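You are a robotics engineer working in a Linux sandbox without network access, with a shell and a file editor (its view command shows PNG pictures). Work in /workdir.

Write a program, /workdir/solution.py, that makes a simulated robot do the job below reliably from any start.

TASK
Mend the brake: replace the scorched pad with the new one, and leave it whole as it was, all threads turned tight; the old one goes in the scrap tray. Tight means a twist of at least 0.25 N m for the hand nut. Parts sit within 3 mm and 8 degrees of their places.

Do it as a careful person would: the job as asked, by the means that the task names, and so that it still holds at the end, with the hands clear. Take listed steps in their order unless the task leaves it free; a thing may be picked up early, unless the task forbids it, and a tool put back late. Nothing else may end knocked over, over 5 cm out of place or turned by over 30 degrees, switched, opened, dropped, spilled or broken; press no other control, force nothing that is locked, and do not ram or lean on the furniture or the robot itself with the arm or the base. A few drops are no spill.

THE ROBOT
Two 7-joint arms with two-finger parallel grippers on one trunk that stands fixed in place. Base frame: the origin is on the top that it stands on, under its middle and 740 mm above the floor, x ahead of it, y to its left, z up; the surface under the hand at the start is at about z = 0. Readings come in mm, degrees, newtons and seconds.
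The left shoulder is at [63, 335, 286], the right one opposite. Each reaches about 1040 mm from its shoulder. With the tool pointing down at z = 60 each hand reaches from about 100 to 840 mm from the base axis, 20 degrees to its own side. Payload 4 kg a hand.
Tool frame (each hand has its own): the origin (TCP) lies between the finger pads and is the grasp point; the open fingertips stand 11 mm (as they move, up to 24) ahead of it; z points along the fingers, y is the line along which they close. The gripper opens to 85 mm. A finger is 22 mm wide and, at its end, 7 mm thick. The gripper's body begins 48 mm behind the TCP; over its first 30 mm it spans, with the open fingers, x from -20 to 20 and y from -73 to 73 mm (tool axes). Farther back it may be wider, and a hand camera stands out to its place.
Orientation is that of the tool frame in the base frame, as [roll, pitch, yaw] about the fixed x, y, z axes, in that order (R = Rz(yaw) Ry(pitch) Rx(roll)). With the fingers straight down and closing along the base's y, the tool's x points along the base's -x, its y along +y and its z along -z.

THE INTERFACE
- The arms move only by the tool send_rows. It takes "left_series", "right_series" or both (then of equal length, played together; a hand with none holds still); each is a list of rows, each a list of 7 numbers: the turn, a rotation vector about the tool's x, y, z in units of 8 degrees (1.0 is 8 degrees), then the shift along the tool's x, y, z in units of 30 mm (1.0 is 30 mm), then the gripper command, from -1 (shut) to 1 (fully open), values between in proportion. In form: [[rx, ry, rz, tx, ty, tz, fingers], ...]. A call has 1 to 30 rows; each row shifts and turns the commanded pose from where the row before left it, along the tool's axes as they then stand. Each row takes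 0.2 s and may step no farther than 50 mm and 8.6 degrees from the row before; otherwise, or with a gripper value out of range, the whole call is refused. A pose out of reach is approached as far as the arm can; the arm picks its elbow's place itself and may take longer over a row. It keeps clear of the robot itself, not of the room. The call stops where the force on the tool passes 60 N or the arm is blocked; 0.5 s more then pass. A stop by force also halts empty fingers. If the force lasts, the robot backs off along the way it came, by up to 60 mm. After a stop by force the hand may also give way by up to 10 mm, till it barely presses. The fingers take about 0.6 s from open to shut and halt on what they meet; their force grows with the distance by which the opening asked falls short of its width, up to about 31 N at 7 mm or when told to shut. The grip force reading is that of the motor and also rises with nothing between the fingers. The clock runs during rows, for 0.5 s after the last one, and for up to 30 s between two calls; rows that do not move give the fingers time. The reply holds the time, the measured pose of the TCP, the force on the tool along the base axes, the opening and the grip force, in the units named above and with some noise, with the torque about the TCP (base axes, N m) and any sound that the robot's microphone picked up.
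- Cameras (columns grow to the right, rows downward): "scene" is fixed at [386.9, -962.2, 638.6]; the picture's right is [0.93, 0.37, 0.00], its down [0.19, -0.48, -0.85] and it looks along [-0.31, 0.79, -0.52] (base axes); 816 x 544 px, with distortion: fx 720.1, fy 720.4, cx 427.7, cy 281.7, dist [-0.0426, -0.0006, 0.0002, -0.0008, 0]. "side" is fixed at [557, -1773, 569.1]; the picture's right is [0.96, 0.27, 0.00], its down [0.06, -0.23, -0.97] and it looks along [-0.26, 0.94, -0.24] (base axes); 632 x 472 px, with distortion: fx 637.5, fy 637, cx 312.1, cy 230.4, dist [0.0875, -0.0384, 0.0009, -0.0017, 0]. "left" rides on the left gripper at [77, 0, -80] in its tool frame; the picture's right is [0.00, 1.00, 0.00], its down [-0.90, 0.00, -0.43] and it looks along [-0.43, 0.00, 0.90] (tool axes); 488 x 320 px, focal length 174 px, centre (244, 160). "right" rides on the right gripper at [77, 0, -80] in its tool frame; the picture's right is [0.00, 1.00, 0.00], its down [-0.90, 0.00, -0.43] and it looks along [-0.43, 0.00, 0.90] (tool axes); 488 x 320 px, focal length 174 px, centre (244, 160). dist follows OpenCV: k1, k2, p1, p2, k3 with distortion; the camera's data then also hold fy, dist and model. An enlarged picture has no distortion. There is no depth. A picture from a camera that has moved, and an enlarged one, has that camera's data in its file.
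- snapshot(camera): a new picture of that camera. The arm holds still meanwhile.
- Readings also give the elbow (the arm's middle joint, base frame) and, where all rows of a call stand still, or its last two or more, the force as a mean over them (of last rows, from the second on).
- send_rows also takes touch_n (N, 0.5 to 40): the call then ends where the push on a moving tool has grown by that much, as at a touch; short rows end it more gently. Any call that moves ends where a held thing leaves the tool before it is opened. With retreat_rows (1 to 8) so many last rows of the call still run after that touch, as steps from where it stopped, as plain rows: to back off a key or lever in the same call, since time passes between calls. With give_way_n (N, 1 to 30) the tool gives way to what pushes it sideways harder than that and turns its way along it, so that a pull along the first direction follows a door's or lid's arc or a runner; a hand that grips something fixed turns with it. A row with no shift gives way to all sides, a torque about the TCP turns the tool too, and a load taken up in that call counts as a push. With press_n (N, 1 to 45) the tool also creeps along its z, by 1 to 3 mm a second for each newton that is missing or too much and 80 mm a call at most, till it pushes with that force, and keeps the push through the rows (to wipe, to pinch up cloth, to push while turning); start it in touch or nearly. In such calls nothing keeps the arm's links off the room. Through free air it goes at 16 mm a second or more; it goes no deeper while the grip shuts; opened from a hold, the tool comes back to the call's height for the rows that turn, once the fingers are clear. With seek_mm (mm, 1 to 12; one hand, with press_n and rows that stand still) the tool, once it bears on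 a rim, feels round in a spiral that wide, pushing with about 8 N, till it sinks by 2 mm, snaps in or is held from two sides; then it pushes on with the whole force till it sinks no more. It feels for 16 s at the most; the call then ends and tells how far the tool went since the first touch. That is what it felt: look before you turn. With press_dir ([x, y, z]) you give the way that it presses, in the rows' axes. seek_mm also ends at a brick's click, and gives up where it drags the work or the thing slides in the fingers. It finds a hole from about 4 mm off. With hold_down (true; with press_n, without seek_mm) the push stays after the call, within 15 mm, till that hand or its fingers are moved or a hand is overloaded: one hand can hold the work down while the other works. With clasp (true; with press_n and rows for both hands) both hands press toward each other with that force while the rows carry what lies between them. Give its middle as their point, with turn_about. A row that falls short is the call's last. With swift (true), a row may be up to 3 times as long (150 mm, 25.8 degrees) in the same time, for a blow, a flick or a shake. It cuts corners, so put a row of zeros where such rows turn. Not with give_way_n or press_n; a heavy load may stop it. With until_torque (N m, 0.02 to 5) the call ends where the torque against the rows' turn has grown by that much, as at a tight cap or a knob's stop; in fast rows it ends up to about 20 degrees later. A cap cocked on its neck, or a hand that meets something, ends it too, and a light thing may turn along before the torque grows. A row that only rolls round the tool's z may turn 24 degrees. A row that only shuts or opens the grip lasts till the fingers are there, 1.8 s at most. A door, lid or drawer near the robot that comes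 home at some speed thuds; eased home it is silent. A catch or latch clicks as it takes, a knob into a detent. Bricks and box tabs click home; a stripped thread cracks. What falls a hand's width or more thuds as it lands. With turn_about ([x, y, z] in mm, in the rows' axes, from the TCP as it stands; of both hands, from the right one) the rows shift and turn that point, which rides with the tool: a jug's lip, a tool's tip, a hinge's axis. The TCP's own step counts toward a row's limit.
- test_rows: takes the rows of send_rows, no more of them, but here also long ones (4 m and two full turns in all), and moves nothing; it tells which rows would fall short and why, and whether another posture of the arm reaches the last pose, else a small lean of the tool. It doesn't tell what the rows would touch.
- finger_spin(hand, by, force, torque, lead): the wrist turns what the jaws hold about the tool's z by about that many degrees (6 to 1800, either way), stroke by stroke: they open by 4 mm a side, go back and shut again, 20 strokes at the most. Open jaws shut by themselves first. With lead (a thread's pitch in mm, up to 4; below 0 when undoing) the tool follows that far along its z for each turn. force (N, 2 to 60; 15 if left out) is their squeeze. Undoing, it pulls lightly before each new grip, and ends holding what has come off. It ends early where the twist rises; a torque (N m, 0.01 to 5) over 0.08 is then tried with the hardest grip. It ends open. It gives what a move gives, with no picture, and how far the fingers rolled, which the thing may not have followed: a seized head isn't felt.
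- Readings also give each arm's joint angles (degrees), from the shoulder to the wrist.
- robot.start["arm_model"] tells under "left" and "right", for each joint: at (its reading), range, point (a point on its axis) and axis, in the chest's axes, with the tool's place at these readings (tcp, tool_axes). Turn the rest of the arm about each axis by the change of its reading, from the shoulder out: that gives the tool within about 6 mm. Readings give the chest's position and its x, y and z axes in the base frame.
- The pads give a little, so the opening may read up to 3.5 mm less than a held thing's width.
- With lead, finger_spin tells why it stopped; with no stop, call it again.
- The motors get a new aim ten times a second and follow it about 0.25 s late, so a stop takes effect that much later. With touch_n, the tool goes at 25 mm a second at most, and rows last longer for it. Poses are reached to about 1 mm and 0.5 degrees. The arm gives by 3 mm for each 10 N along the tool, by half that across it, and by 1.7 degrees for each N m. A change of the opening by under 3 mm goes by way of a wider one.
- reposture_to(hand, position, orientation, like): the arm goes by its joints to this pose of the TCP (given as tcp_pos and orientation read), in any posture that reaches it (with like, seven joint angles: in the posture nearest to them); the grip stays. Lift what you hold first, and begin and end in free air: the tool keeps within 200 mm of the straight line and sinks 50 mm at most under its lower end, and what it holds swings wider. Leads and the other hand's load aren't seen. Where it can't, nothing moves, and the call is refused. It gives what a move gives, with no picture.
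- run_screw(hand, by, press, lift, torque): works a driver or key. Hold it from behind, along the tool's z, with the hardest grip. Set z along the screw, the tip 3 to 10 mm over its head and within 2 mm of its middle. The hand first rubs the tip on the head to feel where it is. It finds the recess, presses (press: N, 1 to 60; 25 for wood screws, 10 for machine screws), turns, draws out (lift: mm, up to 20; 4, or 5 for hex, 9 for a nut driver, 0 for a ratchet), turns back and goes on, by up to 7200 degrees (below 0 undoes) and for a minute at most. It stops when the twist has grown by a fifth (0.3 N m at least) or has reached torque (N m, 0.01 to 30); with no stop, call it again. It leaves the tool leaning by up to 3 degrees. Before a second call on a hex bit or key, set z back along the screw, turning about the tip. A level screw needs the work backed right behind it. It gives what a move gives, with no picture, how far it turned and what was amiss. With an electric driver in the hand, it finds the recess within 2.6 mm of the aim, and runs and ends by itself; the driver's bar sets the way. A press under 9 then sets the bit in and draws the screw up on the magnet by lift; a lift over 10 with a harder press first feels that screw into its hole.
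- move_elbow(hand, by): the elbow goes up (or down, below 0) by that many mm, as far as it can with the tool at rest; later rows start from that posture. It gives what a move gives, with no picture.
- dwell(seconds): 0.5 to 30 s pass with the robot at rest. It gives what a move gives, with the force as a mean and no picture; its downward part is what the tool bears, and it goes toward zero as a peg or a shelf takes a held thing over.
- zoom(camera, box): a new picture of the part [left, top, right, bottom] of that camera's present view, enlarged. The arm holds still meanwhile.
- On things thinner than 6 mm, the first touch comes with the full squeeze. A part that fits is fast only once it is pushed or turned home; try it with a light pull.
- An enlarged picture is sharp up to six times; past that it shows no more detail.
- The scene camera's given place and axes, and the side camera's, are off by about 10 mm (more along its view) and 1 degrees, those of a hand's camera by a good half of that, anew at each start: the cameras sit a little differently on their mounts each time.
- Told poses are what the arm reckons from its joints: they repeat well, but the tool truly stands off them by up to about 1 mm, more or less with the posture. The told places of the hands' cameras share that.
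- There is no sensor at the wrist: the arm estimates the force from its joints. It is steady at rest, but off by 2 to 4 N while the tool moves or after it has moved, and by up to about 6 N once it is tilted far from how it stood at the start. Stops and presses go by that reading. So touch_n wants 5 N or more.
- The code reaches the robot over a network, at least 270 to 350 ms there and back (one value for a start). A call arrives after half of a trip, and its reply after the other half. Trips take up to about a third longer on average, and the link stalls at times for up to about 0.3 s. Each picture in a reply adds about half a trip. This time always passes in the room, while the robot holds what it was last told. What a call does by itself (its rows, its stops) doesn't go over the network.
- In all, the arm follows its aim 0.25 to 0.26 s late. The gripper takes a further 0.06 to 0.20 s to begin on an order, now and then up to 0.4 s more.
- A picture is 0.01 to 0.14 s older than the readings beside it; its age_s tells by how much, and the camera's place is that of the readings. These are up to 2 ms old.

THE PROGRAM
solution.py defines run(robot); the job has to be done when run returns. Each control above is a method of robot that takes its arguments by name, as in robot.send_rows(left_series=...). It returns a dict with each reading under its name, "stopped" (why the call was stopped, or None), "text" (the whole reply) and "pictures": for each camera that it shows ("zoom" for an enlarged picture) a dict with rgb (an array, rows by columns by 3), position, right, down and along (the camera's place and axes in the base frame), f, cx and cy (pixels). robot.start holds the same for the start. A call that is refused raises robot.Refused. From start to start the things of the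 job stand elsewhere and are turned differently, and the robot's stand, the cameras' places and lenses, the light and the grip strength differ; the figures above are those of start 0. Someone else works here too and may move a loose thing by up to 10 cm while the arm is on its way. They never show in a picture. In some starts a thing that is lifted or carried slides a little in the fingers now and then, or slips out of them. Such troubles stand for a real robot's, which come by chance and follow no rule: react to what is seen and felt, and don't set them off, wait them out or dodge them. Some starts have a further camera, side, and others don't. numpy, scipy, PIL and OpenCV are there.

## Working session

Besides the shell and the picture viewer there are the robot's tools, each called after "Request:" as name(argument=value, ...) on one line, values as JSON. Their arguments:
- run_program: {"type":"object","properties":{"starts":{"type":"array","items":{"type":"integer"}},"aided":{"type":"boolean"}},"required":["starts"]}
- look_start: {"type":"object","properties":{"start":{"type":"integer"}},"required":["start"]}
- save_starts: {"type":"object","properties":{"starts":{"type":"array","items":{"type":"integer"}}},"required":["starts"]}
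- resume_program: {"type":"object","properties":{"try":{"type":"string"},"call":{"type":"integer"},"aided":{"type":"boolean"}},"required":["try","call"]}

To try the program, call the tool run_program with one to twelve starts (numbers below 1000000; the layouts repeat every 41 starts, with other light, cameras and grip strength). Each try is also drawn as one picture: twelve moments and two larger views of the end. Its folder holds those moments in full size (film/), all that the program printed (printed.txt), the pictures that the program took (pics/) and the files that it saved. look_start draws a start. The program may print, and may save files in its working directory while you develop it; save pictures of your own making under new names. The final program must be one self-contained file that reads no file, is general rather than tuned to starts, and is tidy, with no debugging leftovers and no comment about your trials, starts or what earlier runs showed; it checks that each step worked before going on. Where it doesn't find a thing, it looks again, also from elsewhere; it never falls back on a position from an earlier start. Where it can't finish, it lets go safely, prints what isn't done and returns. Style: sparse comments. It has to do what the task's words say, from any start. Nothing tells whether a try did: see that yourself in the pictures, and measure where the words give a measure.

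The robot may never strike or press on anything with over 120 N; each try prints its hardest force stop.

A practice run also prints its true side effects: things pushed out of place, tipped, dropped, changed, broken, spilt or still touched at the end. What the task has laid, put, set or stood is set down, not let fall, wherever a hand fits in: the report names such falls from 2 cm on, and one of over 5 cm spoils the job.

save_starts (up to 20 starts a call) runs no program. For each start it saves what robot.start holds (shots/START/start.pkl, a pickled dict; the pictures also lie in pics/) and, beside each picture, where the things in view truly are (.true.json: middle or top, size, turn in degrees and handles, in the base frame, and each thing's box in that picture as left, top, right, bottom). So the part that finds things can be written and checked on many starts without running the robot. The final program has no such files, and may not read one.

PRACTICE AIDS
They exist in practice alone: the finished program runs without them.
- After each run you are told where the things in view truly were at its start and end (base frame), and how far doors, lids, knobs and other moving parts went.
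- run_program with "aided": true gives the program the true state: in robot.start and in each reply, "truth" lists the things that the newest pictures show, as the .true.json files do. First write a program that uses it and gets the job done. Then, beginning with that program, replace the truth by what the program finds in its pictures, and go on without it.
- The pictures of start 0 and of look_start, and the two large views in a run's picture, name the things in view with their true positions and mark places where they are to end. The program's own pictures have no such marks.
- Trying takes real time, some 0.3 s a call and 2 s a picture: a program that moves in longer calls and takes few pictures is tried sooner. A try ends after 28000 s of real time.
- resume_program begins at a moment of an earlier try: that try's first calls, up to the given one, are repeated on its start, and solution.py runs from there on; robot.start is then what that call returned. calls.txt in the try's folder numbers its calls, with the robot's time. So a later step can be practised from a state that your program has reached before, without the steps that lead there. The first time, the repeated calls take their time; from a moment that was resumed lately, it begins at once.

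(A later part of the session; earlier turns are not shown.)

```bash
cd /workdir && cat build.sh && wc -l src/*.py && cat src/a_model.py src/b_vision.py
```

```text
#!/bin/bash
cd /workdir && cat src/[a-z]_*.py > solution.py && python -m py_compile solution.py && wc -l solution.py
  166 src/a_model.py
  362 src/b_vision.py
  119 src/c_room.py
  325 src/d_arm.py
  539 src/e_job.py
   60 src/z_dev.py
 1571 total
"""Replace the scorched pad of the coil feed brake.

Lengths are in mm, angles in degrees. A tool pose is [x, y, z, heading, lean]:
the heading is where the hand's camera stands, the lean is about the closing line.
"""
from dataclasses import dataclass
from itertools import islice

import cv2
import numpy as np
from scipy import ndimage
from scipy.optimize import least_squares
from scipy.spatial import ConvexHull
from scipy.spatial.transform import Rotation

UP = np.array([0.0, 0.0, 1.0])
OPEN = 85.0


class Trouble(Exception):
    """A step did not work."""


class Dropped(Trouble):
    """A part has left the fingers."""


# ---------------------------------------------------------------- the things

@dataclass(frozen=True)
class Part:
    name: str
    colour: str
    barrels: tuple      # (radius, bottom, top), from the lowest up
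    bore: float
    width: float        # between the shut fingers
    tips: float         # height of the fingertips when it is gripped
    seat: float         # height of its underside in the brake
    lobes: int = 0

    @property
    def radius(self):
        return max(b[0] for b in self.barrels)

    @property
    def height(self):
        return self.barrels[-1][2]

    @property
    def waist(self):
        """Height of the middle of what the fingers cover."""
        return (self.tips + self.height) / 2


NUT = Part("hand nut", "black", ((14.0, 0, 4), (20.0, 4, 17.5)), 5.3, 41.5, 2.5, 93.0, lobes=7)
COLLAR = Part("thrust collar", "brass", ((19.6, 0.5, 9.5),), 10.7, 38.5, 1.5, 83.0)
SPRING = Part("brake spring", "red", ((17.2, 2, 18),), 10.8, 33.5, 3.0, 63.0)
PLATE = Part("pressure plate", "steel", ((60.0, 0, 5), (18.3, 5, 21)), 10.7, 36.5, 7.0, 42.0)
OLD_PAD = Part("scorched pad", "black", ((14.0, 0.5, 19.5),), 0.0, 28.0, 10.0, 22.0)
NEW_PAD = Part("new pad", "orange", ((14.0, 0.5, 19.5),), 0.0, 28.0, 10.0, 22.0)
STACK = (PLATE, SPRING, COLLAR, NUT)

BASE_HALF, BASE_TOP = 85.0, 10.0
DISC = (68.5, 10.0, 21.5)
SHAFT = ((10.0, 22.0, 89.0), (5.0, 89.0, 107.5))
POCKET_RING = 44.0
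PITCH = 1.5
TRAY_HALF, TRAY_RIM, TRAY_FLOOR = (60.0, 50.0), 30.0, 4.0
LEAFLET_HALF, LEAFLET_FOOT, LEAFLET_RIDGE, LEAFLET_TOP = 210.0, 96.5, 37.5, 265.0


# ---------------------------------------------------------------- geometry

def wrap(angle):
    return (angle + 180.0) % 360.0 - 180.0


def bearing(v):
    v = np.asarray(v, float)
    return np.degrees(np.arctan2(v[..., 1], v[..., 0]))


def level(angle):
    a = np.radians(angle)
    return np.stack([np.cos(a), np.sin(a), np.zeros_like(a)], -1)


def at(xy, z=0.0):
    return np.array([xy[0], xy[1], z], float)


def turned(angle):
    return np.stack([level(angle), level(np.asarray(angle) + 90.0), level(angle) * 0 + UP], -1)


def tool_axes(heading, lean):
    out, t = level(heading), np.radians(lean)[..., None]
    x = np.cos(t) * out + np.sin(t) * UP
    z = np.sin(t) * out - np.cos(t) * UP
    return np.stack([x, np.cross(z, x), z], -1)


def norm(v):
    return np.linalg.norm(v, axis=-1)


def raised(pose, by):
    return pose + np.array([0, 0, by, 0, 0])


def tip_ahead(opening):
    """How far the fingertips stand ahead of the TCP."""
    return np.sqrt(57.1 ** 2 - (opening / 2 - 5.3) ** 2) - 32.3


def grid(*axes):
    return np.stack(np.meshgrid(*axes, indexing="ij"), -1).reshape(-1, len(axes))


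def span(half, step):
    n = int(round(half / step))
    return np.arange(-n, n + 1) * float(step)


def circle(radius, z, n=24):
    return radius * level(np.arange(n) * 360.0 / n) + z * UP


def outline(corners, n):
    """Points along the sides of a polygon, and the sides' directions."""
    a = np.array(corners, float)
    side = np.roll(a, -1, 0) - a
    points = a[:, None] + np.linspace(0.08, 0.92, n)[None, :, None] * side[:, None]
    return points.reshape(-1, 3), np.repeat(side / np.linalg.norm(side, axis=1)[:, None], n, 0)


def rectangle(half, z):
    return [(sx * half[0], sy * half[1], z) for sx, sy in ((-1, -1), (1, -1), (1, 1), (-1, 1))]


LEAFLET_FACE = np.array([(-LEAFLET_HALF, -LEAFLET_FOOT, 0), (LEAFLET_HALF, -LEAFLET_FOOT, 0),
                         (LEAFLET_HALF, LEAFLET_RIDGE, LEAFLET_TOP),
                         (-LEAFLET_HALF, LEAFLET_RIDGE, LEAFLET_TOP)])


def on_bench(place):
    """Axes and origin of a thing that stands at [x, y, yaw]."""
    return turned(place[2]), at(place)


def in_base(points, place):
    axes, origin = on_bench(place)
    return np.asarray(points, float) @ axes.T + origin


def finger_solids(opening):
    """Corners of the convex pieces of the gripper that its own camera sees, in the tool frame."""
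    tip, y = tip_ahead(opening), opening / 2
    pieces = [grid([-38, 38], [-42, 42], [-70, -52]), grid([-20, 20], [-42, 42], [-70, -46])]
    for s in (-1, 1):
        pieces += [np.vstack([grid([-11.5, 11.5], [s * y, s * (y + 7.5)], [tip - 42, tip - 5]),
                              grid([-8, 8], [s * y, s * (y + 7.5)], [tip - 1.5])]),
                   grid([-9, 9], [s * (y + 6), s * (y + 14)], [tip - 42, tip - 11]),
                   np.vstack([grid([-15, 15], [s * y, s * (y + 20)], [tip - 37]),
                              grid([-21, 21], [s * 5, s * 78], [-60])])]
    return pieces

# ---------------------------------------------------------------- pictures

HUES = {"red": (3, 11), "orange": (29, 9), "brass": (44, 9), "blue": (208, 20)}


HAND_CAMERA = np.array([77.0, 0.0, -80.0])
HAND_CAMERA_AXES = np.array([[0, 1, 0], [-0.9027, 0, -0.4304], [-0.4304, 0, 0.9027]]).T
HAND_FOCAL, HAND_PICTURE = 173.5, np.array([488, 320])


class View:
    """One picture, with the correction of its camera's place: a shift and a turn in the camera's axes."""

    def __init__(self, picture, shift=0.0, mount=None):
        self.rgb = np.asarray(picture["rgb"], np.float32) / 255
        self.eye = np.array(picture["position"], float) + shift
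        self.axes = np.array([picture[k] for k in ("right", "down", "along")], float).T
        self.fixed = mount is None
        if not self.fixed:
            tool_turn = self.axes @ HAND_CAMERA_AXES.T
            self.tool = tool_turn, self.eye - tool_turn @ HAND_CAMERA
            self.eye = self.eye + self.axes @ mount[:3]
            self.axes = self.axes @ Rotation.from_rotvec(mount[3:], degrees=True).as_matrix()
        self.f = np.array([picture["f"], picture.get("fy", picture["f"])], float)
        self.centre = np.array([picture["cx"], picture["cy"]], float) - 0.5
        self.dist = picture.get("dist")
        self.tone = cv2.GaussianBlur(np.log(self.rgb + 0.06), (0, 0), 0.9)
        self.free = np.ones(self.rgb.shape[:2], np.float32)
        self.maps = {}

    def project(self, points):
        d = (points - self.eye) @ self.axes
        xy = d[..., :2] / np.maximum(d[..., 2:], 1.0)
        if self.dist is not None:
            r2 = np.minimum((xy ** 2).sum(-1, keepdims=True), 1.5)
            xy = xy * (1 + self.dist[0] * r2 + self.dist[1] * r2 ** 2)
        return np.clip(xy * self.f + self.centre, -9e3, 9e3)

    def scale(self, point):
        return self.f[0] / max((point - self.eye) @ self.axes[:, 2], 30.0)

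    def hide(self, solid):
        solid = solid[(solid - self.eye) @ self.axes[:, 2] > 10]
        if len(solid) > 2:
            cv2.fillConvexPoly(self.free, cv2.convexHull(np.round(self.project(solid)).astype(np.int32)), 0)

    @staticmethod
    def read(image, uv):
        flat = uv.reshape(-1, 2).astype(np.float32)
        padded = np.resize(flat, (len(flat) // 1024 + 1, 1024, 2))
        got = cv2.remap(image, padded, None, cv2.INTER_LINEAR)
        return got.reshape(-1, *image.shape[2:])[:len(flat)].reshape(*uv.shape[:-1], *image.shape[2:])

    def tint(self, colour):
        """How much each pixel is of this colour, from 0 to 1."""
        if colour not in self.maps:
            rgb = cv2.GaussianBlur(self.rgb, (0, 0), 0.7)
            top = rgb.max(2)
            dull = (top - rgb.min(2) < 0.3 * top) & (top > 0.15) & (self.free > 0)
            grey = np.median(rgb[dull], 0) if dull.sum() > 500 else np.full(3, 0.4)
            hue, sat, val = cv2.split(cv2.cvtColor((rgb * (grey.mean() / grey) ** 0.5).astype(np.float32),
                                                   cv2.COLOR_RGB2HSV))
            val = val / grey.mean()
            if colour == "black":
                tint = np.clip((0.75 - val) / 0.2, 0, 1) * np.clip((0.6 - sat) / 0.15, 0, 1)
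            elif colour == "steel":
                tint = np.clip((val - 0.45) / 0.2, 0, 1) * np.clip((0.4 - sat) / 0.1, 0, 1)
            else:
                middle, half = HUES[colour]
                tint = (np.clip((half + 4 - abs(wrap(hue - middle))) / 6, 0, 1)
                        * np.clip((sat - 0.3) / 0.15, 0, 1) * np.clip((val - 0.1) / 0.1, 0, 1))
            self.maps[colour] = tint.astype(np.float32)
        return self.maps[colour] * self.free

    def shown(self, colour, points):
        """The share of this colour among the points in sight, and the share in sight."""
        uv = self.project(points)
        seen = self.read(self.free, uv).mean(-1)
        return self.read(self.tint(colour), uv).mean(-1) / np.maximum(seen, 0.3), seen

    def contour(self, points, tangents, blur):
        """How well edges run through the points, from 0 to 1."""
        key = round(float(blur), 1)
        if key not in self.maps:
            tone = cv2.GaussianBlur(self.tone, (0, 0), key)
            gx, gy = (cv2.Sobel(tone, -1, *d, scale=np.hypot(key, 1.2) / 8) for d in ((1, 0), (0, 1)))
            self.maps[key] = np.dstack([(gx * gx).sum(2), (gx * gy).sum(2), (gy * gy).sum(2)])
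        uv = self.project(points)
        t = self.project(points + tangents) - uv
        t /= np.linalg.norm(t, axis=-1, keepdims=True) + 1e-6
        xx, xy, yy = np.moveaxis(self.read(self.maps[key], uv), -1, 0)
        across = xx * t[..., 1] ** 2 - 2 * xy * t[..., 0] * t[..., 1] + yy * t[..., 0] ** 2
        match = np.maximum(2 * across - xx - yy, 0) / (xx + yy + 1e-6)
        strength = np.sqrt(xx + yy)
        free = self.read(self.free, uv)
        return (match ** 2 * strength / (strength + 0.08) * free).sum(-1) / np.maximum(
            free.sum(-1), 0.6 * free.shape[-1])


class Body:
    """The edges of a thing that is made of upright barrels and straight lines."""

    def __init__(self, barrels=(), bores=(), lines=()):
        self.barrels = [(*b, 0.0, 0.0, 0)[:6] for b in barrels]
        points, tangents = [p for p, _ in lines], [t for _, t in lines]
        rims = [(r, z, x, y, lobes) for r, z0, z1, x, y, lobes in self.barrels for z in (z0, z1)]
        for r, z, x, y, lobes in rims + [(r, z, 0.0, 0.0, 0) for r, z in bores]:
            n = int(20 + r * 1.6)
            wave = 1.0 * np.cos(lobes * np.arange(n) * 2 * np.pi / n) if lobes else np.zeros(n)
            ring = circle(1.0, 0.0, n) * (r + wave)[:, None] + [x, y, z]
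            along = np.roll(ring, -1, 0) - np.roll(ring, 1, 0)
            points.append(ring)
            tangents.append(along / np.linalg.norm(along, axis=1)[:, None])
        self.points, self.tangents = np.vstack(points), np.vstack(tangents)

    def in_sight(self, points, eye):
        ray = eye - points
        rise = np.where(abs(ray[:, 2]) < 1e-3, 1e-3, ray[:, 2])
        seen = np.ones(len(points), bool)
        for r, z0, z1, x, y, lobes in self.barrels:
            t0, t1 = np.sort([(z - points[:, 2]) / rise for z in (z0 + 0.3, z1 - 0.3)], 0).clip(0, 1)
            off = points[:, :2] - [x, y]
            t = np.clip(-(off * ray[:, :2]).sum(1) / ((ray[:, :2] ** 2).sum(1) + 1e-6), t0, t1)
            miss = np.linalg.norm(off + t[:, None] * ray[:, :2], axis=1)
            seen &= (t1 <= t0) | (miss > r - (1.3 if lobes else 0.2))
        return seen

    def edges(self, view, axes, origin):
        """The edges that the view can see, in the body's own frame."""
        eye = (view.eye - origin) @ axes
        points, tangents = [self.points], [self.tangents]
        for r, z0, z1, x, y, lobes in self.barrels:
            away = np.hypot(eye[0] - x, eye[1] - y)
            if z1 - z0 > 8 and away > 1.5 * r and not lobes:
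                for sign in (-1, 1):
                    foot = r * level(bearing(eye[:2] - [x, y]) + sign * np.degrees(np.arccos(r / away)))
                    heights = np.arange(z0 + 2, z1 - 1, 3.0)
                    points.append(foot + [x, y, 0] + heights[:, None] * UP)
                    tangents.append(np.tile(UP, (len(heights), 1)))
        points, tangents = np.vstack(points), np.vstack(tangents)
        seen = self.in_sight(points, eye)
        return points[seen], tangents[seen]


def barrels_of(part, lift=0.0):
    return [(r, z0 + lift, z1 + lift, 0.0, 0.0, part.lobes if r == part.radius else 0)
            for r, z0, z1 in part.barrels]


def body_of(part):
    bores = [(part.bore, z) for z in (part.barrels[0][1], part.height)] if part.bore else []
    return Body(barrels_of(part), bores)


BASE_EDGES = outline(rectangle((BASE_HALF, BASE_HALF), BASE_TOP - 0.5), 22)
WHOLE_BRAKE = Body([DISC] + [b[:5] + (0,) for part in STACK for b in barrels_of(part, part.seat)],
                   [(NUT.bore, NUT.seat + NUT.height)], [BASE_EDGES])
POCKETS = circle(POCKET_RING, 0.0, 6)
OPEN_BRAKE = Body([DISC, *SHAFT] + [(NEW_PAD.radius, 30.0, NEW_PAD.seat + NEW_PAD.height, x, y, 0)
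                                    for x, y, _ in POCKETS])
TRAY = Body(lines=[outline(rectangle(TRAY_HALF, TRAY_RIM), 16)])
LEAFLET = Body(lines=[outline(LEAFLET_FACE, 40)])


def trace(view, body, axes, origin, reach):
    """Pairs the body's edge points with the picture's edges up to `reach` pixels off."""
    points, tangents = body.edges(view, axes, origin)
    uv = view.project(points @ axes.T + origin)
    t = view.project((points + tangents) @ axes.T + origin) - uv
    normal = t[:, ::-1] * [1, -1] / (np.linalg.norm(t, axis=1, keepdims=True) + 1e-9)
    steps = span(reach + 1.5, 0.5)
    comb = uv[:, None] + steps[None, :, None] * normal[:, None]
    keep = view.read(view.free, comb).min(1) > 0.9
    points, uv, normal, comb = points[keep], uv[keep], normal[keep], comb[keep]
    profile = view.read(view.tone, comb)
    slope, steps = np.linalg.norm(profile[:, 4:] - profile[:, :-4], axis=2), steps[2:-2]
    a, b, c = slope[:, :-2], slope[:, 1:-1], slope[:, 2:]
    peak = np.where((b >= a) & (b > c), b / (b + 0.15), 0) * np.exp(-(steps[1:-1] / reach) ** 2)
    rows, best = np.arange(len(uv)), peak.argmax(1)
    a, b, c = a[rows, best], b[rows, best], c[rows, best]
    off = steps[1:-1][best] + np.clip(0.25 * (a - c) / np.minimum(a - 2 * b + c, -1e-6), -0.5, 0.5)
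    weight = np.where((peak[rows, best] > 0) & (b > 0.03), b / (b + 0.1), 0)
    return points, uv + off[:, None] * normal, normal, weight


def misfit(view, pairs, axes, origin):
    points, target, normal, weight = pairs
    return ((view.project(points @ axes.T + origin) - target) * normal).sum(1) * weight


def fit(views, body, pose_of, guess, sigma, reaches=(7, 4, 2.5, 2.5)):
    """Fits the numbers that `pose_of` turns into the body's pose; gives them and the share of edges met."""
    x = guess = np.array(guess, float)
    for reach in reaches:
        traced = [(view, trace(view, body, *pose_of(x), reach)) for view in views]

        def residuals(numbers):
            pose = pose_of(numbers)
            return np.concatenate([misfit(view, pairs, *pose) for view, pairs in traced]
                                  + [(numbers - guess) / sigma * 0.5])
        x = least_squares(residuals, x, loss="cauchy", f_scale=reach / 5, max_nfev=20).x
    weight = np.concatenate([pairs[3] for _, pairs in traced])
    met = (weight > 0) & (abs(residuals(x)[:len(weight)]) < 1.3 * weight)
    return x, met.sum() / max(len(met), 30)


def match(view, body, pose_of, guesses, step):
    """Scores many guesses at once. They must differ little in how the view sees the body."""
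    axes, origin = pose_of(guesses[len(guesses) // 2])
    points, tangents = body.edges(view, axes, origin)
    blur = np.clip(0.5 * step * view.scale(origin), 0.8, 6)
    thin = max(len(points) // 120, 1)
    axes, origin = (np.array(a) for a in zip(*map(pose_of, guesses)))
    turn = axes.transpose(0, 2, 1)
    return view.contour(points[::thin] @ turn + origin[:, None], tangents[::thin] @ turn, blur)


def align(view, body, place, half, step, yaws=(0.0,)):
    """Finds a body that stands on the bench near [x, y, yaw]."""
    guesses = grid(span(half, step), span(half, step), yaws) + place
    best = guesses[match(view, body, on_bench, guesses, step).argmax()]
    return fit([view], body, on_bench, best, np.array([10, 10, 10]))


def finger_edges(opening):
    """The light side faces of the finger pads and the far edges of their inner faces, in the tool frame."""
    tip, lines = tip_ahead(opening), []
    for s in (-1, 1):
        inner, outer = s * (opening / 2 + 1.3), s * (opening / 2 + 6.45)
        lines.append(outline([(11, inner, tip - 5.6), (11, outer, tip - 5.6),
                              (11, outer, tip - 39.6), (11, inner, tip - 39.6)], 10))
        lines.append((grid([-11], [s * (opening / 2 + 0.8)], tip - np.linspace(8, 30, 8)), np.tile(UP, (8, 1))))
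    return Body(lines=lines)


def mount_by_fingers(view, opening):
    """The correction of a hand camera's place, from where it sees its own fingers, and the share of edges met."""
    axes, (tool_turn, tcp) = view.axes, view.tool

    def shifted(m):
        return tool_turn, tcp - axes @ m[:3]

    def pose_of(m):
        back = axes @ Rotation.from_rotvec(m[3:], degrees=True).as_matrix().T @ axes.T
        return back @ tool_turn, view.eye + back @ (shifted(m)[1] - view.eye)

    body, best = finger_edges(opening), np.zeros(3)
    for half, step in ((18, 1.5), (3, 0.6)):
        guesses = grid(span(half, step), span(half, step), span(half * 1.2, 2 * step)) + best
        best = guesses[match(view, body, shifted, guesses, step).argmax()]
    return fit([view], body, pose_of, np.r_[best, 0, 0, 0], np.array([9, 9, 9, 0.25, 0.25, 0.4]), (7, 5, 3, 2.5))


# ---------------------------------------------------------------- finding things

def patch(radius, z):
    return np.vstack([circle(radius, z, 8), circle(radius / 2, z, 4)])


def brake_look(view, spots):
    def share(colour, points):
        return view.shown(colour, spots[:, None] + points)[0]
    blue = share("blue", circle(66, 19, 24)) - share("blue", np.vstack([circle(100, 5, 12), circle(25, 47, 6)]))
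    stack = sum(share(part.colour, circle(part.radius * 0.8, part.seat + part.height / 2, 6)) for part in STACK[1:])
    return np.maximum(blue, 0) * (1 + stack) / 2


def tray_look(view, spots):
    inside = view.shown("red", spots[:, None] + patch(42, 20))[0]
    return np.maximum(inside - view.shown("red", spots[:, None] + circle(92, 20, 12))[0], 0) ** 2


def part_look(part):
    def look(view, spots):
        ring = circle((part.radius + part.bore) / 2, part.height * 0.8, 10)
        inside = view.shown(part.colour, spots[:, None] + ring)[0]
        around = view.shown(part.colour, spots[:, None] + circle(part.radius + 22, part.height / 2, 12))[0]
        return np.maximum(inside - 2 * around, 0)
    return look


def vote(views, look, allowed=None, count=1):
    """Bench places where the views, each within its own error, agree on a thing; the best first."""
    step = 6
    xs, ys = np.arange(-300.0, 760, step), span(800, step)
    spots = np.c_[grid(xs, ys), np.zeros(len(xs) * len(ys))]
    total = np.zeros((len(xs), len(ys)))
    for view in views:
        score = look(view, spots).reshape(total.shape)
        slack, trust = (13, 0.6) if view.fixed else (5, 1.0)
        total += trust * (ndimage.maximum_filter(score, slack) + (0.05 if view.fixed else 0.3) * score)
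    total = ndimage.gaussian_filter(total, 0.8).ravel()
    if allowed is not None:
        total *= allowed(spots)
    found = []
    while len(found) < count and total.max() > 0.12:
        spot = spots[total.argmax()]
        found.append(spot[:2])
        total[np.linalg.norm(spots - spot, axis=1) < 70] = 0
    return found


def find_leaflet(views, brake):
    """The leaflet's [x, y, yaw], by the step from its white face to what lies round it."""
    rim, along = outline(LEAFLET_FACE, 7)
    normal = np.cross(LEAFLET_FACE[1] - LEAFLET_FACE[0], LEAFLET_FACE[3] - LEAFLET_FACE[0])
    inward = np.cross(normal / np.linalg.norm(normal), along)

    def score(places, margin, some):
        turn = turned(places[:, 2]).transpose(0, 2, 1)
        origin = (places * [1, 1, 0])[:, None]
        total = np.zeros(len(places))
        for view in some:
            pale = np.log(cv2.GaussianBlur(cv2.dilate(view.rgb.min(2), np.ones((3, 3))), (0, 0), 1) + 0.06)
            white = np.percentile(pale, 97)
            inner, outer = (view.project((rim + s * margin * inward) @ turn + origin) for s in (1, -1))
            seen = view.read(view.free, inner) * view.read(view.free, outer)
            face = view.read(pale, inner)
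            step = np.clip(face - view.read(pale, outer), -0.15, 0.4)
            total += (seen * np.where(step > 0, step * np.clip((face - white + 0.5) / 0.3, 0, 1), step)).mean(1)
        return total

    places = grid(span(480, 24), span(480, 24), np.arange(0.0, 360, 7.5))
    facing = -(places[:, :2] * level(places[:, 2] + 90)[:, :2]).sum(1)
    places = places[facing < -130] + [*brake[:2], 0]
    coarse = np.concatenate([score(some, 26, views) for some in np.array_split(places, 8)])
    near = grid(span(16, 8), span(16, 8), span(4, 2))
    places = (places[np.argsort(-coarse)[:25], None] + near).reshape(-1, 3)
    best = places[score(places, 14, views).argmax()]
    close = [view for view in views if not view.fixed]
    places = best + grid(span(28, 4), span(28, 4), span(4, 1))
    best = places[(score(places, 7, close) + 0.3 * score(places, 12, views)).argmax()]
    return fit(close, LEAFLET, on_bench, best, np.array([5, 5, 2]), (3, 2))[0]


def spins(part):
    return np.arange(7) * 360.0 / part.lobes / 7 if part.lobes else np.zeros(1)


def face_of(part):
    radius, _, top = max(part.barrels)
    return circle(0.35 * max(part.bore, radius / 2) + 0.6 * radius, top, 12)


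def measure_standing(view, part, near, half, floor=0.0):
    """Where an upright part stands, within `half` of `near`; None if it is not there."""
    def pose_of(x):
        return turned(x[2]), at(x, floor)

    body = body_of(part)
    step = np.clip(half / 14, 1.5, 4.0)
    guesses = grid(span(half, step), span(half, step), spins(part)[::2]) + at(near)
    score = match(view, body, pose_of, guesses, step)
    score *= 0.2 + view.shown(part.colour, (guesses * [1, 1, 0])[:, None] + face_of(part) + floor * UP)[0]
    best = guesses[score.argmax()]
    guesses = grid(span(step, 1), span(step, 1), spins(part)) + at(best)
    best = guesses[match(view, body, pose_of, guesses, 1).argmax()]
    best, met = fit([view], body, pose_of, best, np.full(3, 10.0), (5, 3, 2.5))
    share, seen = view.shown(part.colour, at(best, floor) + face_of(part))
    note("standing", part.name, best, met, share, seen)
    return best[:2] if met > 0.5 and share > 0.6 and seen > 0.5 else None
```

```bash
cd /workdir && cat src/c_room.py src/d_arm.py
```

```text
# ---------------------------------------------------------------- the room

UPPER_ARM, FOREARM, WRIST = 421.0, 314.5, 309.6
LEAFLET_SOLID = np.vstack([outline(LEAFLET_FACE, 9)[0], LEAFLET_FACE, rectangle((LEAFLET_HALF, LEAFLET_FOOT), 0)])


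def joined(a, b):
    """Distance to what two solids share, from the distances to each."""
    return np.hypot(np.maximum(a, 0), np.maximum(b, 0)) + np.minimum(np.maximum(a, b), 0)


def to_post(points, xy, radius, top):
    return joined(norm(points[..., :2] - xy[:2]) - radius, points[..., 2] - top)


def to_block(points, place, half, top):
    x, y, z = np.moveaxis((points - at(place)) @ turned(place[2]), -1, 0)
    return joined(joined(abs(x) - half[0], abs(y) - half[1]), z - top)


def to_rod(points, a, b, radius):
    t = np.clip(((points - a) * (b - a)).sum(-1) / ((b - a) ** 2).sum(-1), 0, 1)
    return norm(points - a - t[..., None] * (b - a)) - radius


def to_leaflet(points, place):
    x, y, z = np.moveaxis((points - at(place)) @ turned(place[2]), -1, 0)
    slopes = [((s * y - LEAFLET_FOOT) * LEAFLET_TOP + z * run) / np.hypot(LEAFLET_TOP, run)
              for s, run in ((-1, LEAFLET_FOOT + LEAFLET_RIDGE), (1, LEAFLET_FOOT - LEAFLET_RIDGE))]
    return joined(abs(x) - LEAFLET_HALF, np.max(slopes + [z - LEAFLET_TOP], 0))


def to_mast(points):
    return np.min([to_post(points, np.zeros(2), 45, 90), to_block(points, (-22.0, 0.0, 0.0), (93, 28), 110),
                   to_rod(points, np.array([-5.0, 0, 110]), np.array([-160.0, 0, 740]), 18)], 0)


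def to_shoulder(points, shoulder):
    return np.minimum(to_post(points, shoulder, 47, shoulder[2]), norm(points - shoulder) - 60)


def hand_balls(opening):
    """[x, y, z, radius] of balls that fill the wrist, the cameras and the gripper, in the tool frame."""
    tip, y = tip_ahead(opening), opening / 2
    balls = [(0, 0, z, 39) for z in range(-105, -270, -32)]
    balls += [(0, 0, -WRIST, 55), (0, 0, -66, 20), (82, 0, -92, 19), (85, 0, -112, 19), (55, 0, -100, 14),
              (-44, 0, -92, 13), (-44, 0, -114, 13), (58, 0, -152, 22)]
    for s in (-1, 1):
        balls += [(58, s * 28, -152, 22), (0, s * 25, -64, 21), (0, s * (40 + 0.14 * opening), -62, 21),
                  (0, s * (y + 12), tip - 48, 17), (0, s * (y + 6), tip - 26, 11),
                  (4, s * (y + 4), tip - 8, 7), (-4, s * (y + 4), tip - 8, 7)]
    return np.array(balls, float)


def load_balls(part):
    """The same for a part, in its own frame."""
    rings = [np.c_[circle(r - 7, z0 + 7, int(r / 2.5)), np.full(int(r / 2.5), 8.0)] for r, z0, _ in part.barrels]
    return np.vstack(rings)


def highest_elbow(shoulder, wrist):
    reach = norm(wrist - shoulder)[..., None]
    ahead = (wrist - shoulder) / reach
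    along = (UPPER_ARM ** 2 - FOREARM ** 2 + reach ** 2) / (2 * reach)
    above = UP - ahead[..., 2:] * ahead
    above /= norm(above)[..., None]
    return shoulder + along * ahead + np.sqrt(np.maximum(UPPER_ARM ** 2 - along ** 2, 0)) * above


class Room:
    """What is known to stand on the bench. Places are [x, y, yaw]."""

    def __init__(self):
        self.shoulders = []
        self.brake = self.leaflet = self.tray = None
        self.surveyed = False
        self.stack = list(STACK)
        self.loose = {}

    def gap(self, points, skip=()):
        """How far the points are from the things, less a margin for each."""
        if not self.surveyed:
            return points[..., 2] - LEAFLET_TOP - 10
        gaps = [to_leaflet(points, self.leaflet) - 16]
        if "tray" not in skip:
            gaps.append(to_block(points, self.tray, TRAY_HALF, TRAY_RIM) - 6)
        if "brake" not in skip:
            gaps += [to_block(points, self.brake, (BASE_HALF, BASE_HALF), BASE_TOP + 3) - 4,
                     to_post(points, self.brake, DISC[0], PLATE.seat) - 5]
            gaps += [to_post(points, self.brake, r, part.seat + top) - 5
                     for part in self.stack for r, _, top in part.barrels]
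        if "shaft" not in skip:
            gaps += [to_post(points, self.brake, r, top) - 3 for r, _, top in SHAFT]
        gaps += [to_post(points, spot, r, spot[2] + top) - 4
                 for part, spot in self.loose.items() if part not in skip for r, _, top in part.barrels]
        return np.min(gaps, 0)

    def before_wall(self, points):
        """The wall runs behind the leaflet; all that is known is that it lies behind it and both arms."""
        if self.leaflet is None:
            return np.full(points.shape[:-1], np.inf)
        back = level(self.leaflet[2] + 90 if not self.surveyed else self.brake[2] + 90)
        limit = max((in_base(LEAFLET_SOLID, self.leaflet) @ back).max(), (np.array(self.shoulders) @ back).max() + 75)
        return limit - points @ back

    def free_spots(self, part):
        """Bench places for a part, among things that stand on the bench, with the cost of each."""
        known = [np.array(self.shoulders), circle(45, 0, 8), in_base(LEAFLET_FACE[:2], self.leaflet),
                 in_base(rectangle((BASE_HALF, BASE_HALF), 0), self.brake), in_base(rectangle(TRAY_HALF, 0), self.tray)]
        sides = ConvexHull(np.vstack(known)[:, :2]).equations
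        spots = np.pad(grid(span(420, 12), span(420, 12)), ((0, 0), (0, 1))) + at(self.brake)
        inside = -(spots[:, :2] @ sides[:, :2].T + sides[:, 2]).max(1)
        gap = np.min([self.gap(spots, [part]), to_mast(spots) - 6]
                     + [to_shoulder(spots, shoulder) - 10 for shoulder in self.shoulders], 0) - part.radius
        good = (inside > 0.5 * part.radius) & (gap > 4)
        cost = 0.3 * norm(spots - at(self.brake)) + 2.5 * np.maximum(32 - gap, 0)
        return spots[good], cost[good]


# ---------------------------------------------------------------- the arms

HEADINGS = np.arange(-180.0, 180.0, 15.0)
SHUT = 0.0


@dataclass
class Hold:
    """A part in the fingers: the middle of its underside in the tool frame, and the lean that keeps it upright."""
    part: Part
    offset: np.ndarray
    lean: float

    def poses(self, spots, headings, leans=None):
        """Tool poses that bring the underside to the spots: one for each spot, heading and lean."""
        spots = np.atleast_2d(spots)
        index, heading, lean = grid(np.arange(len(spots)), headings, [self.lean] if leans is None else leans).T
        return np.c_[spots[index.astype(int)] - tool_axes(heading, lean) @ self.offset, heading, lean]

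    def balls(self):
        balls = load_balls(self.part)
        return np.c_[balls[:, :3] @ tool_axes(0.0, self.lean) + self.offset, balls[:, 3]]


def grasps(part, spots, headings, leans):
    """Tool poses for gripping an upright part."""
    ahead = tip_ahead(part.width) - (part.waist - part.tips)
    return Hold(part, ahead * UP, 0.0).poses(spots + part.waist * UP, headings, leans)


class Arm:
    def __init__(self, robot, readings, room, name):
        self.robot, self.readings, self.room, self.name = robot, readings, room, name
        model = robot.start["arm_model"][name]
        self.shoulder = at(model["point"][0]) + readings["chest position"]
        self.roll_sense = np.sign(model["axis"][6][2])
        self.other = self.hold = None
        self.opening = OPEN
        self.aim = self.tool()
        self.mount = np.zeros(6)
        picture = robot.start["pictures"][name]
        self.shift = self.aim[1] - View(picture, 0.0, self.mount).tool[1]
        self.mount = mount_by_fingers(View(picture, self.shift, self.mount), self.read("gripper_width"))[0]
        room.shoulders.append(self.shoulder)

    def read(self, what):
        return np.array(self.readings[f"{self.name}_{what}"], float)

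    def tool(self):
        return Rotation.from_euler("xyz", self.read("orientation"), degrees=True).as_matrix(), self.read("tcp_pos")

    def pose(self, tool=None):
        axes, tcp = tool or self.tool()
        return np.r_[tcp, bearing(axes[:, 1]) + 90, np.degrees(np.arcsin(axes[2, 0]))]

    def underside(self):
        axes, tcp = self.tool()
        return tcp + axes @ self.hold.offset

    # ---- pictures

    def view(self, picture):
        view = View(picture, self.shift, self.mount)
        for solid in finger_solids(self.read("gripper_width")):
            view.hide(solid @ view.tool[0].T + view.tool[1])
        return view

    def picture(self, target=None, radius=0.0):
        """The whole view, or an enlarged one of what lies within `radius` of the target."""
        if target is None:
            return self.robot.snapshot(camera=self.name)["pictures"][self.name]
        axes, tcp = self.tool()
        d = (axes.T @ (target - tcp) - HAND_CAMERA) @ HAND_CAMERA_AXES - self.mount[:3]
        scale = HAND_FOCAL / max(d[2], 30.0)
        half = HAND_PICTURE / 2 * np.clip(radius * scale * 2 / HAND_PICTURE[1], 1 / 6, 1)
        middle = np.clip(HAND_PICTURE / 2 + d[:2] * scale, half, HAND_PICTURE - half)
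        box = [int(v) for v in np.r_[middle - half, middle + half]]
        return self.robot.zoom(camera=self.name, box=box)["pictures"]["zoom"]

    def look(self, target=None, radius=0.0):
        return self.view(self.picture(target, radius))

    def calibrate(self):
        axes, tcp = self.tool()
        picture = self.picture(tcp - 8 * axes[:, 2], 46)
        mount, met = mount_by_fingers(View(picture, self.shift, np.zeros(6)), self.read("gripper_width"))
        note("mount", self.name, self.mount, mount, met)
        if met > 0.7:
            self.mount = mount

    # ---- rows

    def row(self, turn=(0, 0, 0), shift=(0, 0, 0)):
        return [*(np.array(turn) / 8), *(np.array(shift) / 30), 2 * self.opening / OPEN - 1]

    def rows_through(self, poses):
        rows, (axes, tcp) = [], self.aim
        for pose in poses:
            ahead = tool_axes(pose[3], pose[4])
            rows.append(self.row(Rotation.from_matrix(axes.T @ ahead).as_rotvec(degrees=True), axes.T @ (pose[:3] - tcp)))
            axes, tcp = ahead, pose[:3]
        return rows

    def rows_to(self, goal, step=40.0):
        start = self.pose(self.aim)
        change = np.r_[goal[:3] - start[:3], wrap(goal[3:] - start[3:])]
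        count = int(max(norm(change[:3]) / step, norm(change[3:]) / 7.5)) + 1
        return self.rows_through(start + change * np.arange(1, count + 1)[:, None] / count)

    def rows_round(self, angle, rise):
        """Rows that turn the upright tool counter-clockwise, as seen from above, and raise it."""
        count = int(abs(angle) / 20.5) + 1
        return [self.row((0, 0, -angle / count), (0, 0, -rise / count))] * count

    def series(self, rows):
        return {f"{self.name}_series": [[float(v) for v in row] for row in rows]}

    def send(self, rows, **options):
        """Plays the rows; gives "touch" or "short" if they did not all run, else None."""
        for first in range(0, len(rows), 30):
            some = rows[first:first + 30]
            reply = self.robot.send_rows(**self.series(some), **options)
            self.readings.update(reply)
            axes, tcp = start = self.aim
            for row in some:
                tcp = tcp + axes @ row[3:6] * 30
                axes = axes @ Rotation.from_rotvec(np.multiply(row[:3], 8), degrees=True).as_matrix()
            self.aim = axes, tcp
            stopped, short = reply["stopped"], "out of reach" in reply["text"]
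            if stopped and "row's line" in stopped:
                way = (tcp - start[1]) / max(norm(tcp - start[1]), 1e-6)
                self.aim = axes, start[1] + way * ((self.tool()[1] - start[1]) @ way)
            elif stopped or short:
                self.aim = self.tool()
            if self.hold and self.read("gripper_width") < self.hold.part.width - 8:
                self.lose()
            if stopped and not options:
                raise Trouble(f"the {self.name} arm was stopped: {stopped}")
            if stopped or short:
                return "touch" if stopped else "short"
        return None

    def lose(self):
        part, spot = self.hold.part, self.underside()
        self.hold, self.room.loose[part] = None, at(spot)
        raise Dropped(f"the {part.name} slipped out of the fingers")

    def line(self, goal, step=40.0):
        if self.send(self.rows_to(goal, step)):
            raise Trouble(f"the {self.name} hand fell short")

    def rise(self, by, step=15.0):
        self.line(raised(self.pose(self.aim), by), step)

    def feel_down(self, goal, force=8.0):
        """Lowers the tool to the goal or till it touches; tells whether it touched."""
        ended = self.send(self.rows_to(goal, 4.0), touch_n=force)
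        if ended == "short":
            raise Trouble(f"the {self.name} hand fell short")
        return ended == "touch"

    def seek(self, width=5.0):
        down = [float(v) for v in -self.tool()[0][2]]
        self.send([self.row()] * 3, press_n=8, seek_mm=width, press_dir=down)
        self.aim = self.tool()

    def open(self, opening):
        self.hold = None
        if opening != self.opening:
            self.opening = opening
            self.send([self.row()])

    def shut(self, part, spot):
        """Grips the part whose underside is at the spot."""
        self.open(SHUT)
        if abs(self.read("gripper_width") - part.width) > 4:
            self.open(part.width + 20)
            raise Trouble(f"the fingers missed the {part.name}")
        self.note_hold(part, spot)

    def note_hold(self, part, spot):
        axes, tcp = self.tool()
        self.hold = Hold(part, axes.T @ (spot - tcp) * [1, 0, 1], self.pose(self.aim)[4])

    def raise_elbow(self):
        axes, tcp = self.tool()
        if self.read("elbow")[2] < highest_elbow(self.shoulder, tcp - WRIST * axes[:, 2])[2] - 20:
            self.readings.update(self.robot.move_elbow(hand=self.name, by=300))

    # ---- planning

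    def to_arm(self, points):
        axes, tcp = self.tool()
        elbow, wrist = self.read("elbow"), tcp - WRIST * axes[:, 2]
        return np.min([to_rod(points, self.shoulder, elbow, 50), to_rod(points, elbow, wrist, 50),
                       to_rod(points, wrist, tcp, 60), to_rod(points, tcp - 70 * axes[:, 2], tcp - 150 * axes[:, 2], 100)], 0)

    def clearance(self, poses, skip=(), opening=None, hold=None):
        """The least room to spare, in reach and round the arm, at each pose."""
        hold = hold or self.hold
        balls = hand_balls(opening or self.read("gripper_width"))
        if hold:
            balls = np.vstack([balls, hold.balls()])
        axes, tcp = tool_axes(poses[:, 3], poses[:, 4]), poses[:, :3]
        hand = tcp[:, None] + balls[:, :3] @ axes.transpose(0, 2, 1)
        wrist = tcp - WRIST * axes[..., 2]
        elbow = highest_elbow(self.shoulder, wrist)
        links = ([self.shoulder + t * (elbow - self.shoulder) for t in (0.4, 0.6, 0.8, 1.0)]
                 + [elbow + t * (wrist - elbow) for t in (0.25, 0.5, 0.75)])
        points = np.concatenate([hand, np.stack(links, 1)], 1)
        gaps = [self.room.gap(points, skip), self.room.before_wall(points), to_mast(points) - 4,
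                to_shoulder(points, self.other.shoulder) - 2]
        if "arm" not in skip:
            gaps.append(self.other.to_arm(points) - 2)
        around = np.min(gaps, 0) - np.r_[balls[:, 3], np.full(len(links), 50.0)]
        own = np.minimum(to_shoulder(hand, self.shoulder), to_rod(hand, self.shoulder, elbow[:, None], 50)) - balls[:, 3]
        reach = norm(wrist - self.shoulder)
        bend = np.degrees(np.arccos(np.clip(((wrist - elbow) * axes[..., 2]).sum(1) / FOREARM, -1, 1)))
        twist = wrap(poses[:, 3] - bearing(wrist - self.shoulder))
        return np.min([around.min(1), own.min(1) - 2, reach - 248, 728 - reach, 2 * (114 - bend), 168 - abs(twist)], 0)

    def spare(self, goals, rise, skip=(), opening=None, hold=None):
        """The clearance on the way down to each goal."""
        steps = [self.clearance(raised(goals, by), skip, opening, hold) for by in np.linspace(0, rise, 1 + int(rise / 30 + 0.9))]
        return np.min(steps, 0)

    def polar(self, pose):
        """[radius, azimuth, z, twist, lean] about the arm's base."""
        out = pose[:2] - self.shoulder[:2]
        return np.array([norm(out), bearing(out), pose[2], wrap(pose[3] - bearing(out)), pose[4]])

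    def trail(self, knots, step):
        """Poses through polar knots, at most `step` mm and a fifth as many degrees apart."""
        points = []
        for a, b in zip(knots, knots[1:]):
            d = b - a
            length = norm([d[0], np.radians(d[1]) * max(a[0], b[0]), d[2]])
            count = int(np.ceil(max(length, 5 * np.hypot(d[1] + d[3], d[4])) / step - 1e-3))
            points += [a + d * (i + 1) / count for i in range(count)]
        radius, azimuth, z, twist, lean = np.array(points or knots[-1:]).T
        return np.c_[self.shoulder[:2] + radius[:, None] * level(azimuth)[:, :2], z, azimuth + twist, lean]

    def routes(self, goal):
        """Clear routes to the goal: up, over and down if that will do, else by way of a third place."""
        a, b = self.polar(self.pose(self.aim)), self.polar(goal)
        roll = self.roll_sense * self.read("joint angles")[6]
        a[3] = roll + wrap(a[3] - roll)

        def mixed(place, z, turn):
            return np.r_[place[:2], z, turn[3:]]

        def shapes():
            lowest = max(a[2], b[2])
            for z in [lowest] + [z for z in (110, 150, 190, 240, 300, 370) if z > lowest + 10]:
                up, over = mixed(a, z, a), mixed(b, z, b)
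                yield from ([up, over], [up, mixed(a, z, b), over], [up, mixed(b, z, a), over])
            chance = np.random.default_rng(0)
            for spread in np.linspace(0.3, 1.3, 150):
                via = (a + b) / 2 + spread * chance.normal(size=5) * [90, 12, 0, 60, 5]
                za, via[2], zb = chance.uniform([a[2], lowest, b[2]], lowest + 160 * spread)
                yield [mixed(a, za, a), mixed(via, via[2], a if chance.random() < 0.5 else via), via, mixed(b, zb, b)]

        least = min(self.clearance(np.array([self.pose(self.aim), goal])).min(), 3.0) - 2.0
        for shape in shapes():
            knots = [a, *shape, b]
            if all(self.clearance(self.trail(knots, step)).min() > least for step in (60, 14)):
                yield self.trail(knots, 39)

    def passes(self, rows):
        return "would fall short" not in self.robot.test_rows(**self.series(rows))["text"]

    def ranked(self, goals, cost, rise, skip=(), opening=None):
        """The goals that are clear, the best first."""
        here = self.polar(self.pose())
        twist = wrap(goals[:, 3] - bearing(goals[:, :2] - self.shoulder[:2]))
        cost = cost + 0.08 * abs(twist - here[3]) + 0.04 * abs(twist)
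        order, found = np.argsort(cost), []
        for some in np.array_split(order, len(order) // 600 + 1):
            spare = self.spare(goals[some], rise, skip, opening)
            found += [(cost[i] + 2.5 * max(22 - s, 0), i) for i, s in zip(some, spare) if s > 0]
            if len(found) > 150:
                break
        return goals[[i for _, i in sorted(found)]]

    def approach(self, goals, cost=0.0, rise=0.0, skip=(), opening=None):
        """Goes to `rise` above the best goal that can be reached and gives that goal; None if there is none."""
        self.raise_elbow()
        failed = []
        for goal in self.ranked(goals, cost, rise, skip, opening):
            if len(failed) > 11:
                break
            if any(norm(goal[:3] - bad[:3]) < 30 and norm(wrap(goal[3:] - bad[3:]) * [1, 6]) < 20 for bad in failed):
                continue
            kept, self.opening = self.opening, opening or self.opening
            for route in islice(self.routes(raised(goal, rise)), 3):
                thinned = route[::-len(route) // 28][::-1]
                if self.passes(self.rows_through([*thinned, goal])):
                    if self.send(self.rows_through(route)):
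                        break
                    self.aim = self.aim[0], self.aim[1] + 0.3 * (self.tool()[1] - self.aim[1])
                    if opening and abs(self.read("gripper_width") - opening) > 4:
                        self.send([self.row()])
                    return goal
            self.opening = kept
            failed.append(goal)
        return None

    def go(self, goals, cost=0.0, rise=0.0, skip=(), opening=None):
        goal = self.approach(goals, cost, rise, skip, opening)
        if goal is None:
            raise Trouble(f"the {self.name} arm finds no way there")
        return goal

    def stand_aside(self, places):
        """Moves hand and elbow away from where the other arm is to work."""
        here = self.polar(self.pose())
        radius, azimuth, twist = grid([320, 400, 480], np.arange(-160.0, 161, 10), [np.clip(here[3], -140, 140)]).T
        tcp = at(self.shoulder, 305) + radius[:, None] * level(azimuth)
        elbow = highest_elbow(self.shoulder, tcp + WRIST * UP)
        off = [norm(p[:, None, :2] - np.array([place[:2] for place in places])).min(1) for p in (elbow, tcp)]
        cost = 0.25 * abs(azimuth - here[1]) - np.minimum(off[0], 350) - 0.5 * np.minimum(off[1], 450)
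        self.go(np.c_[tcp, azimuth + twist, 0 * twist], cost)
        self.raise_elbow()
```

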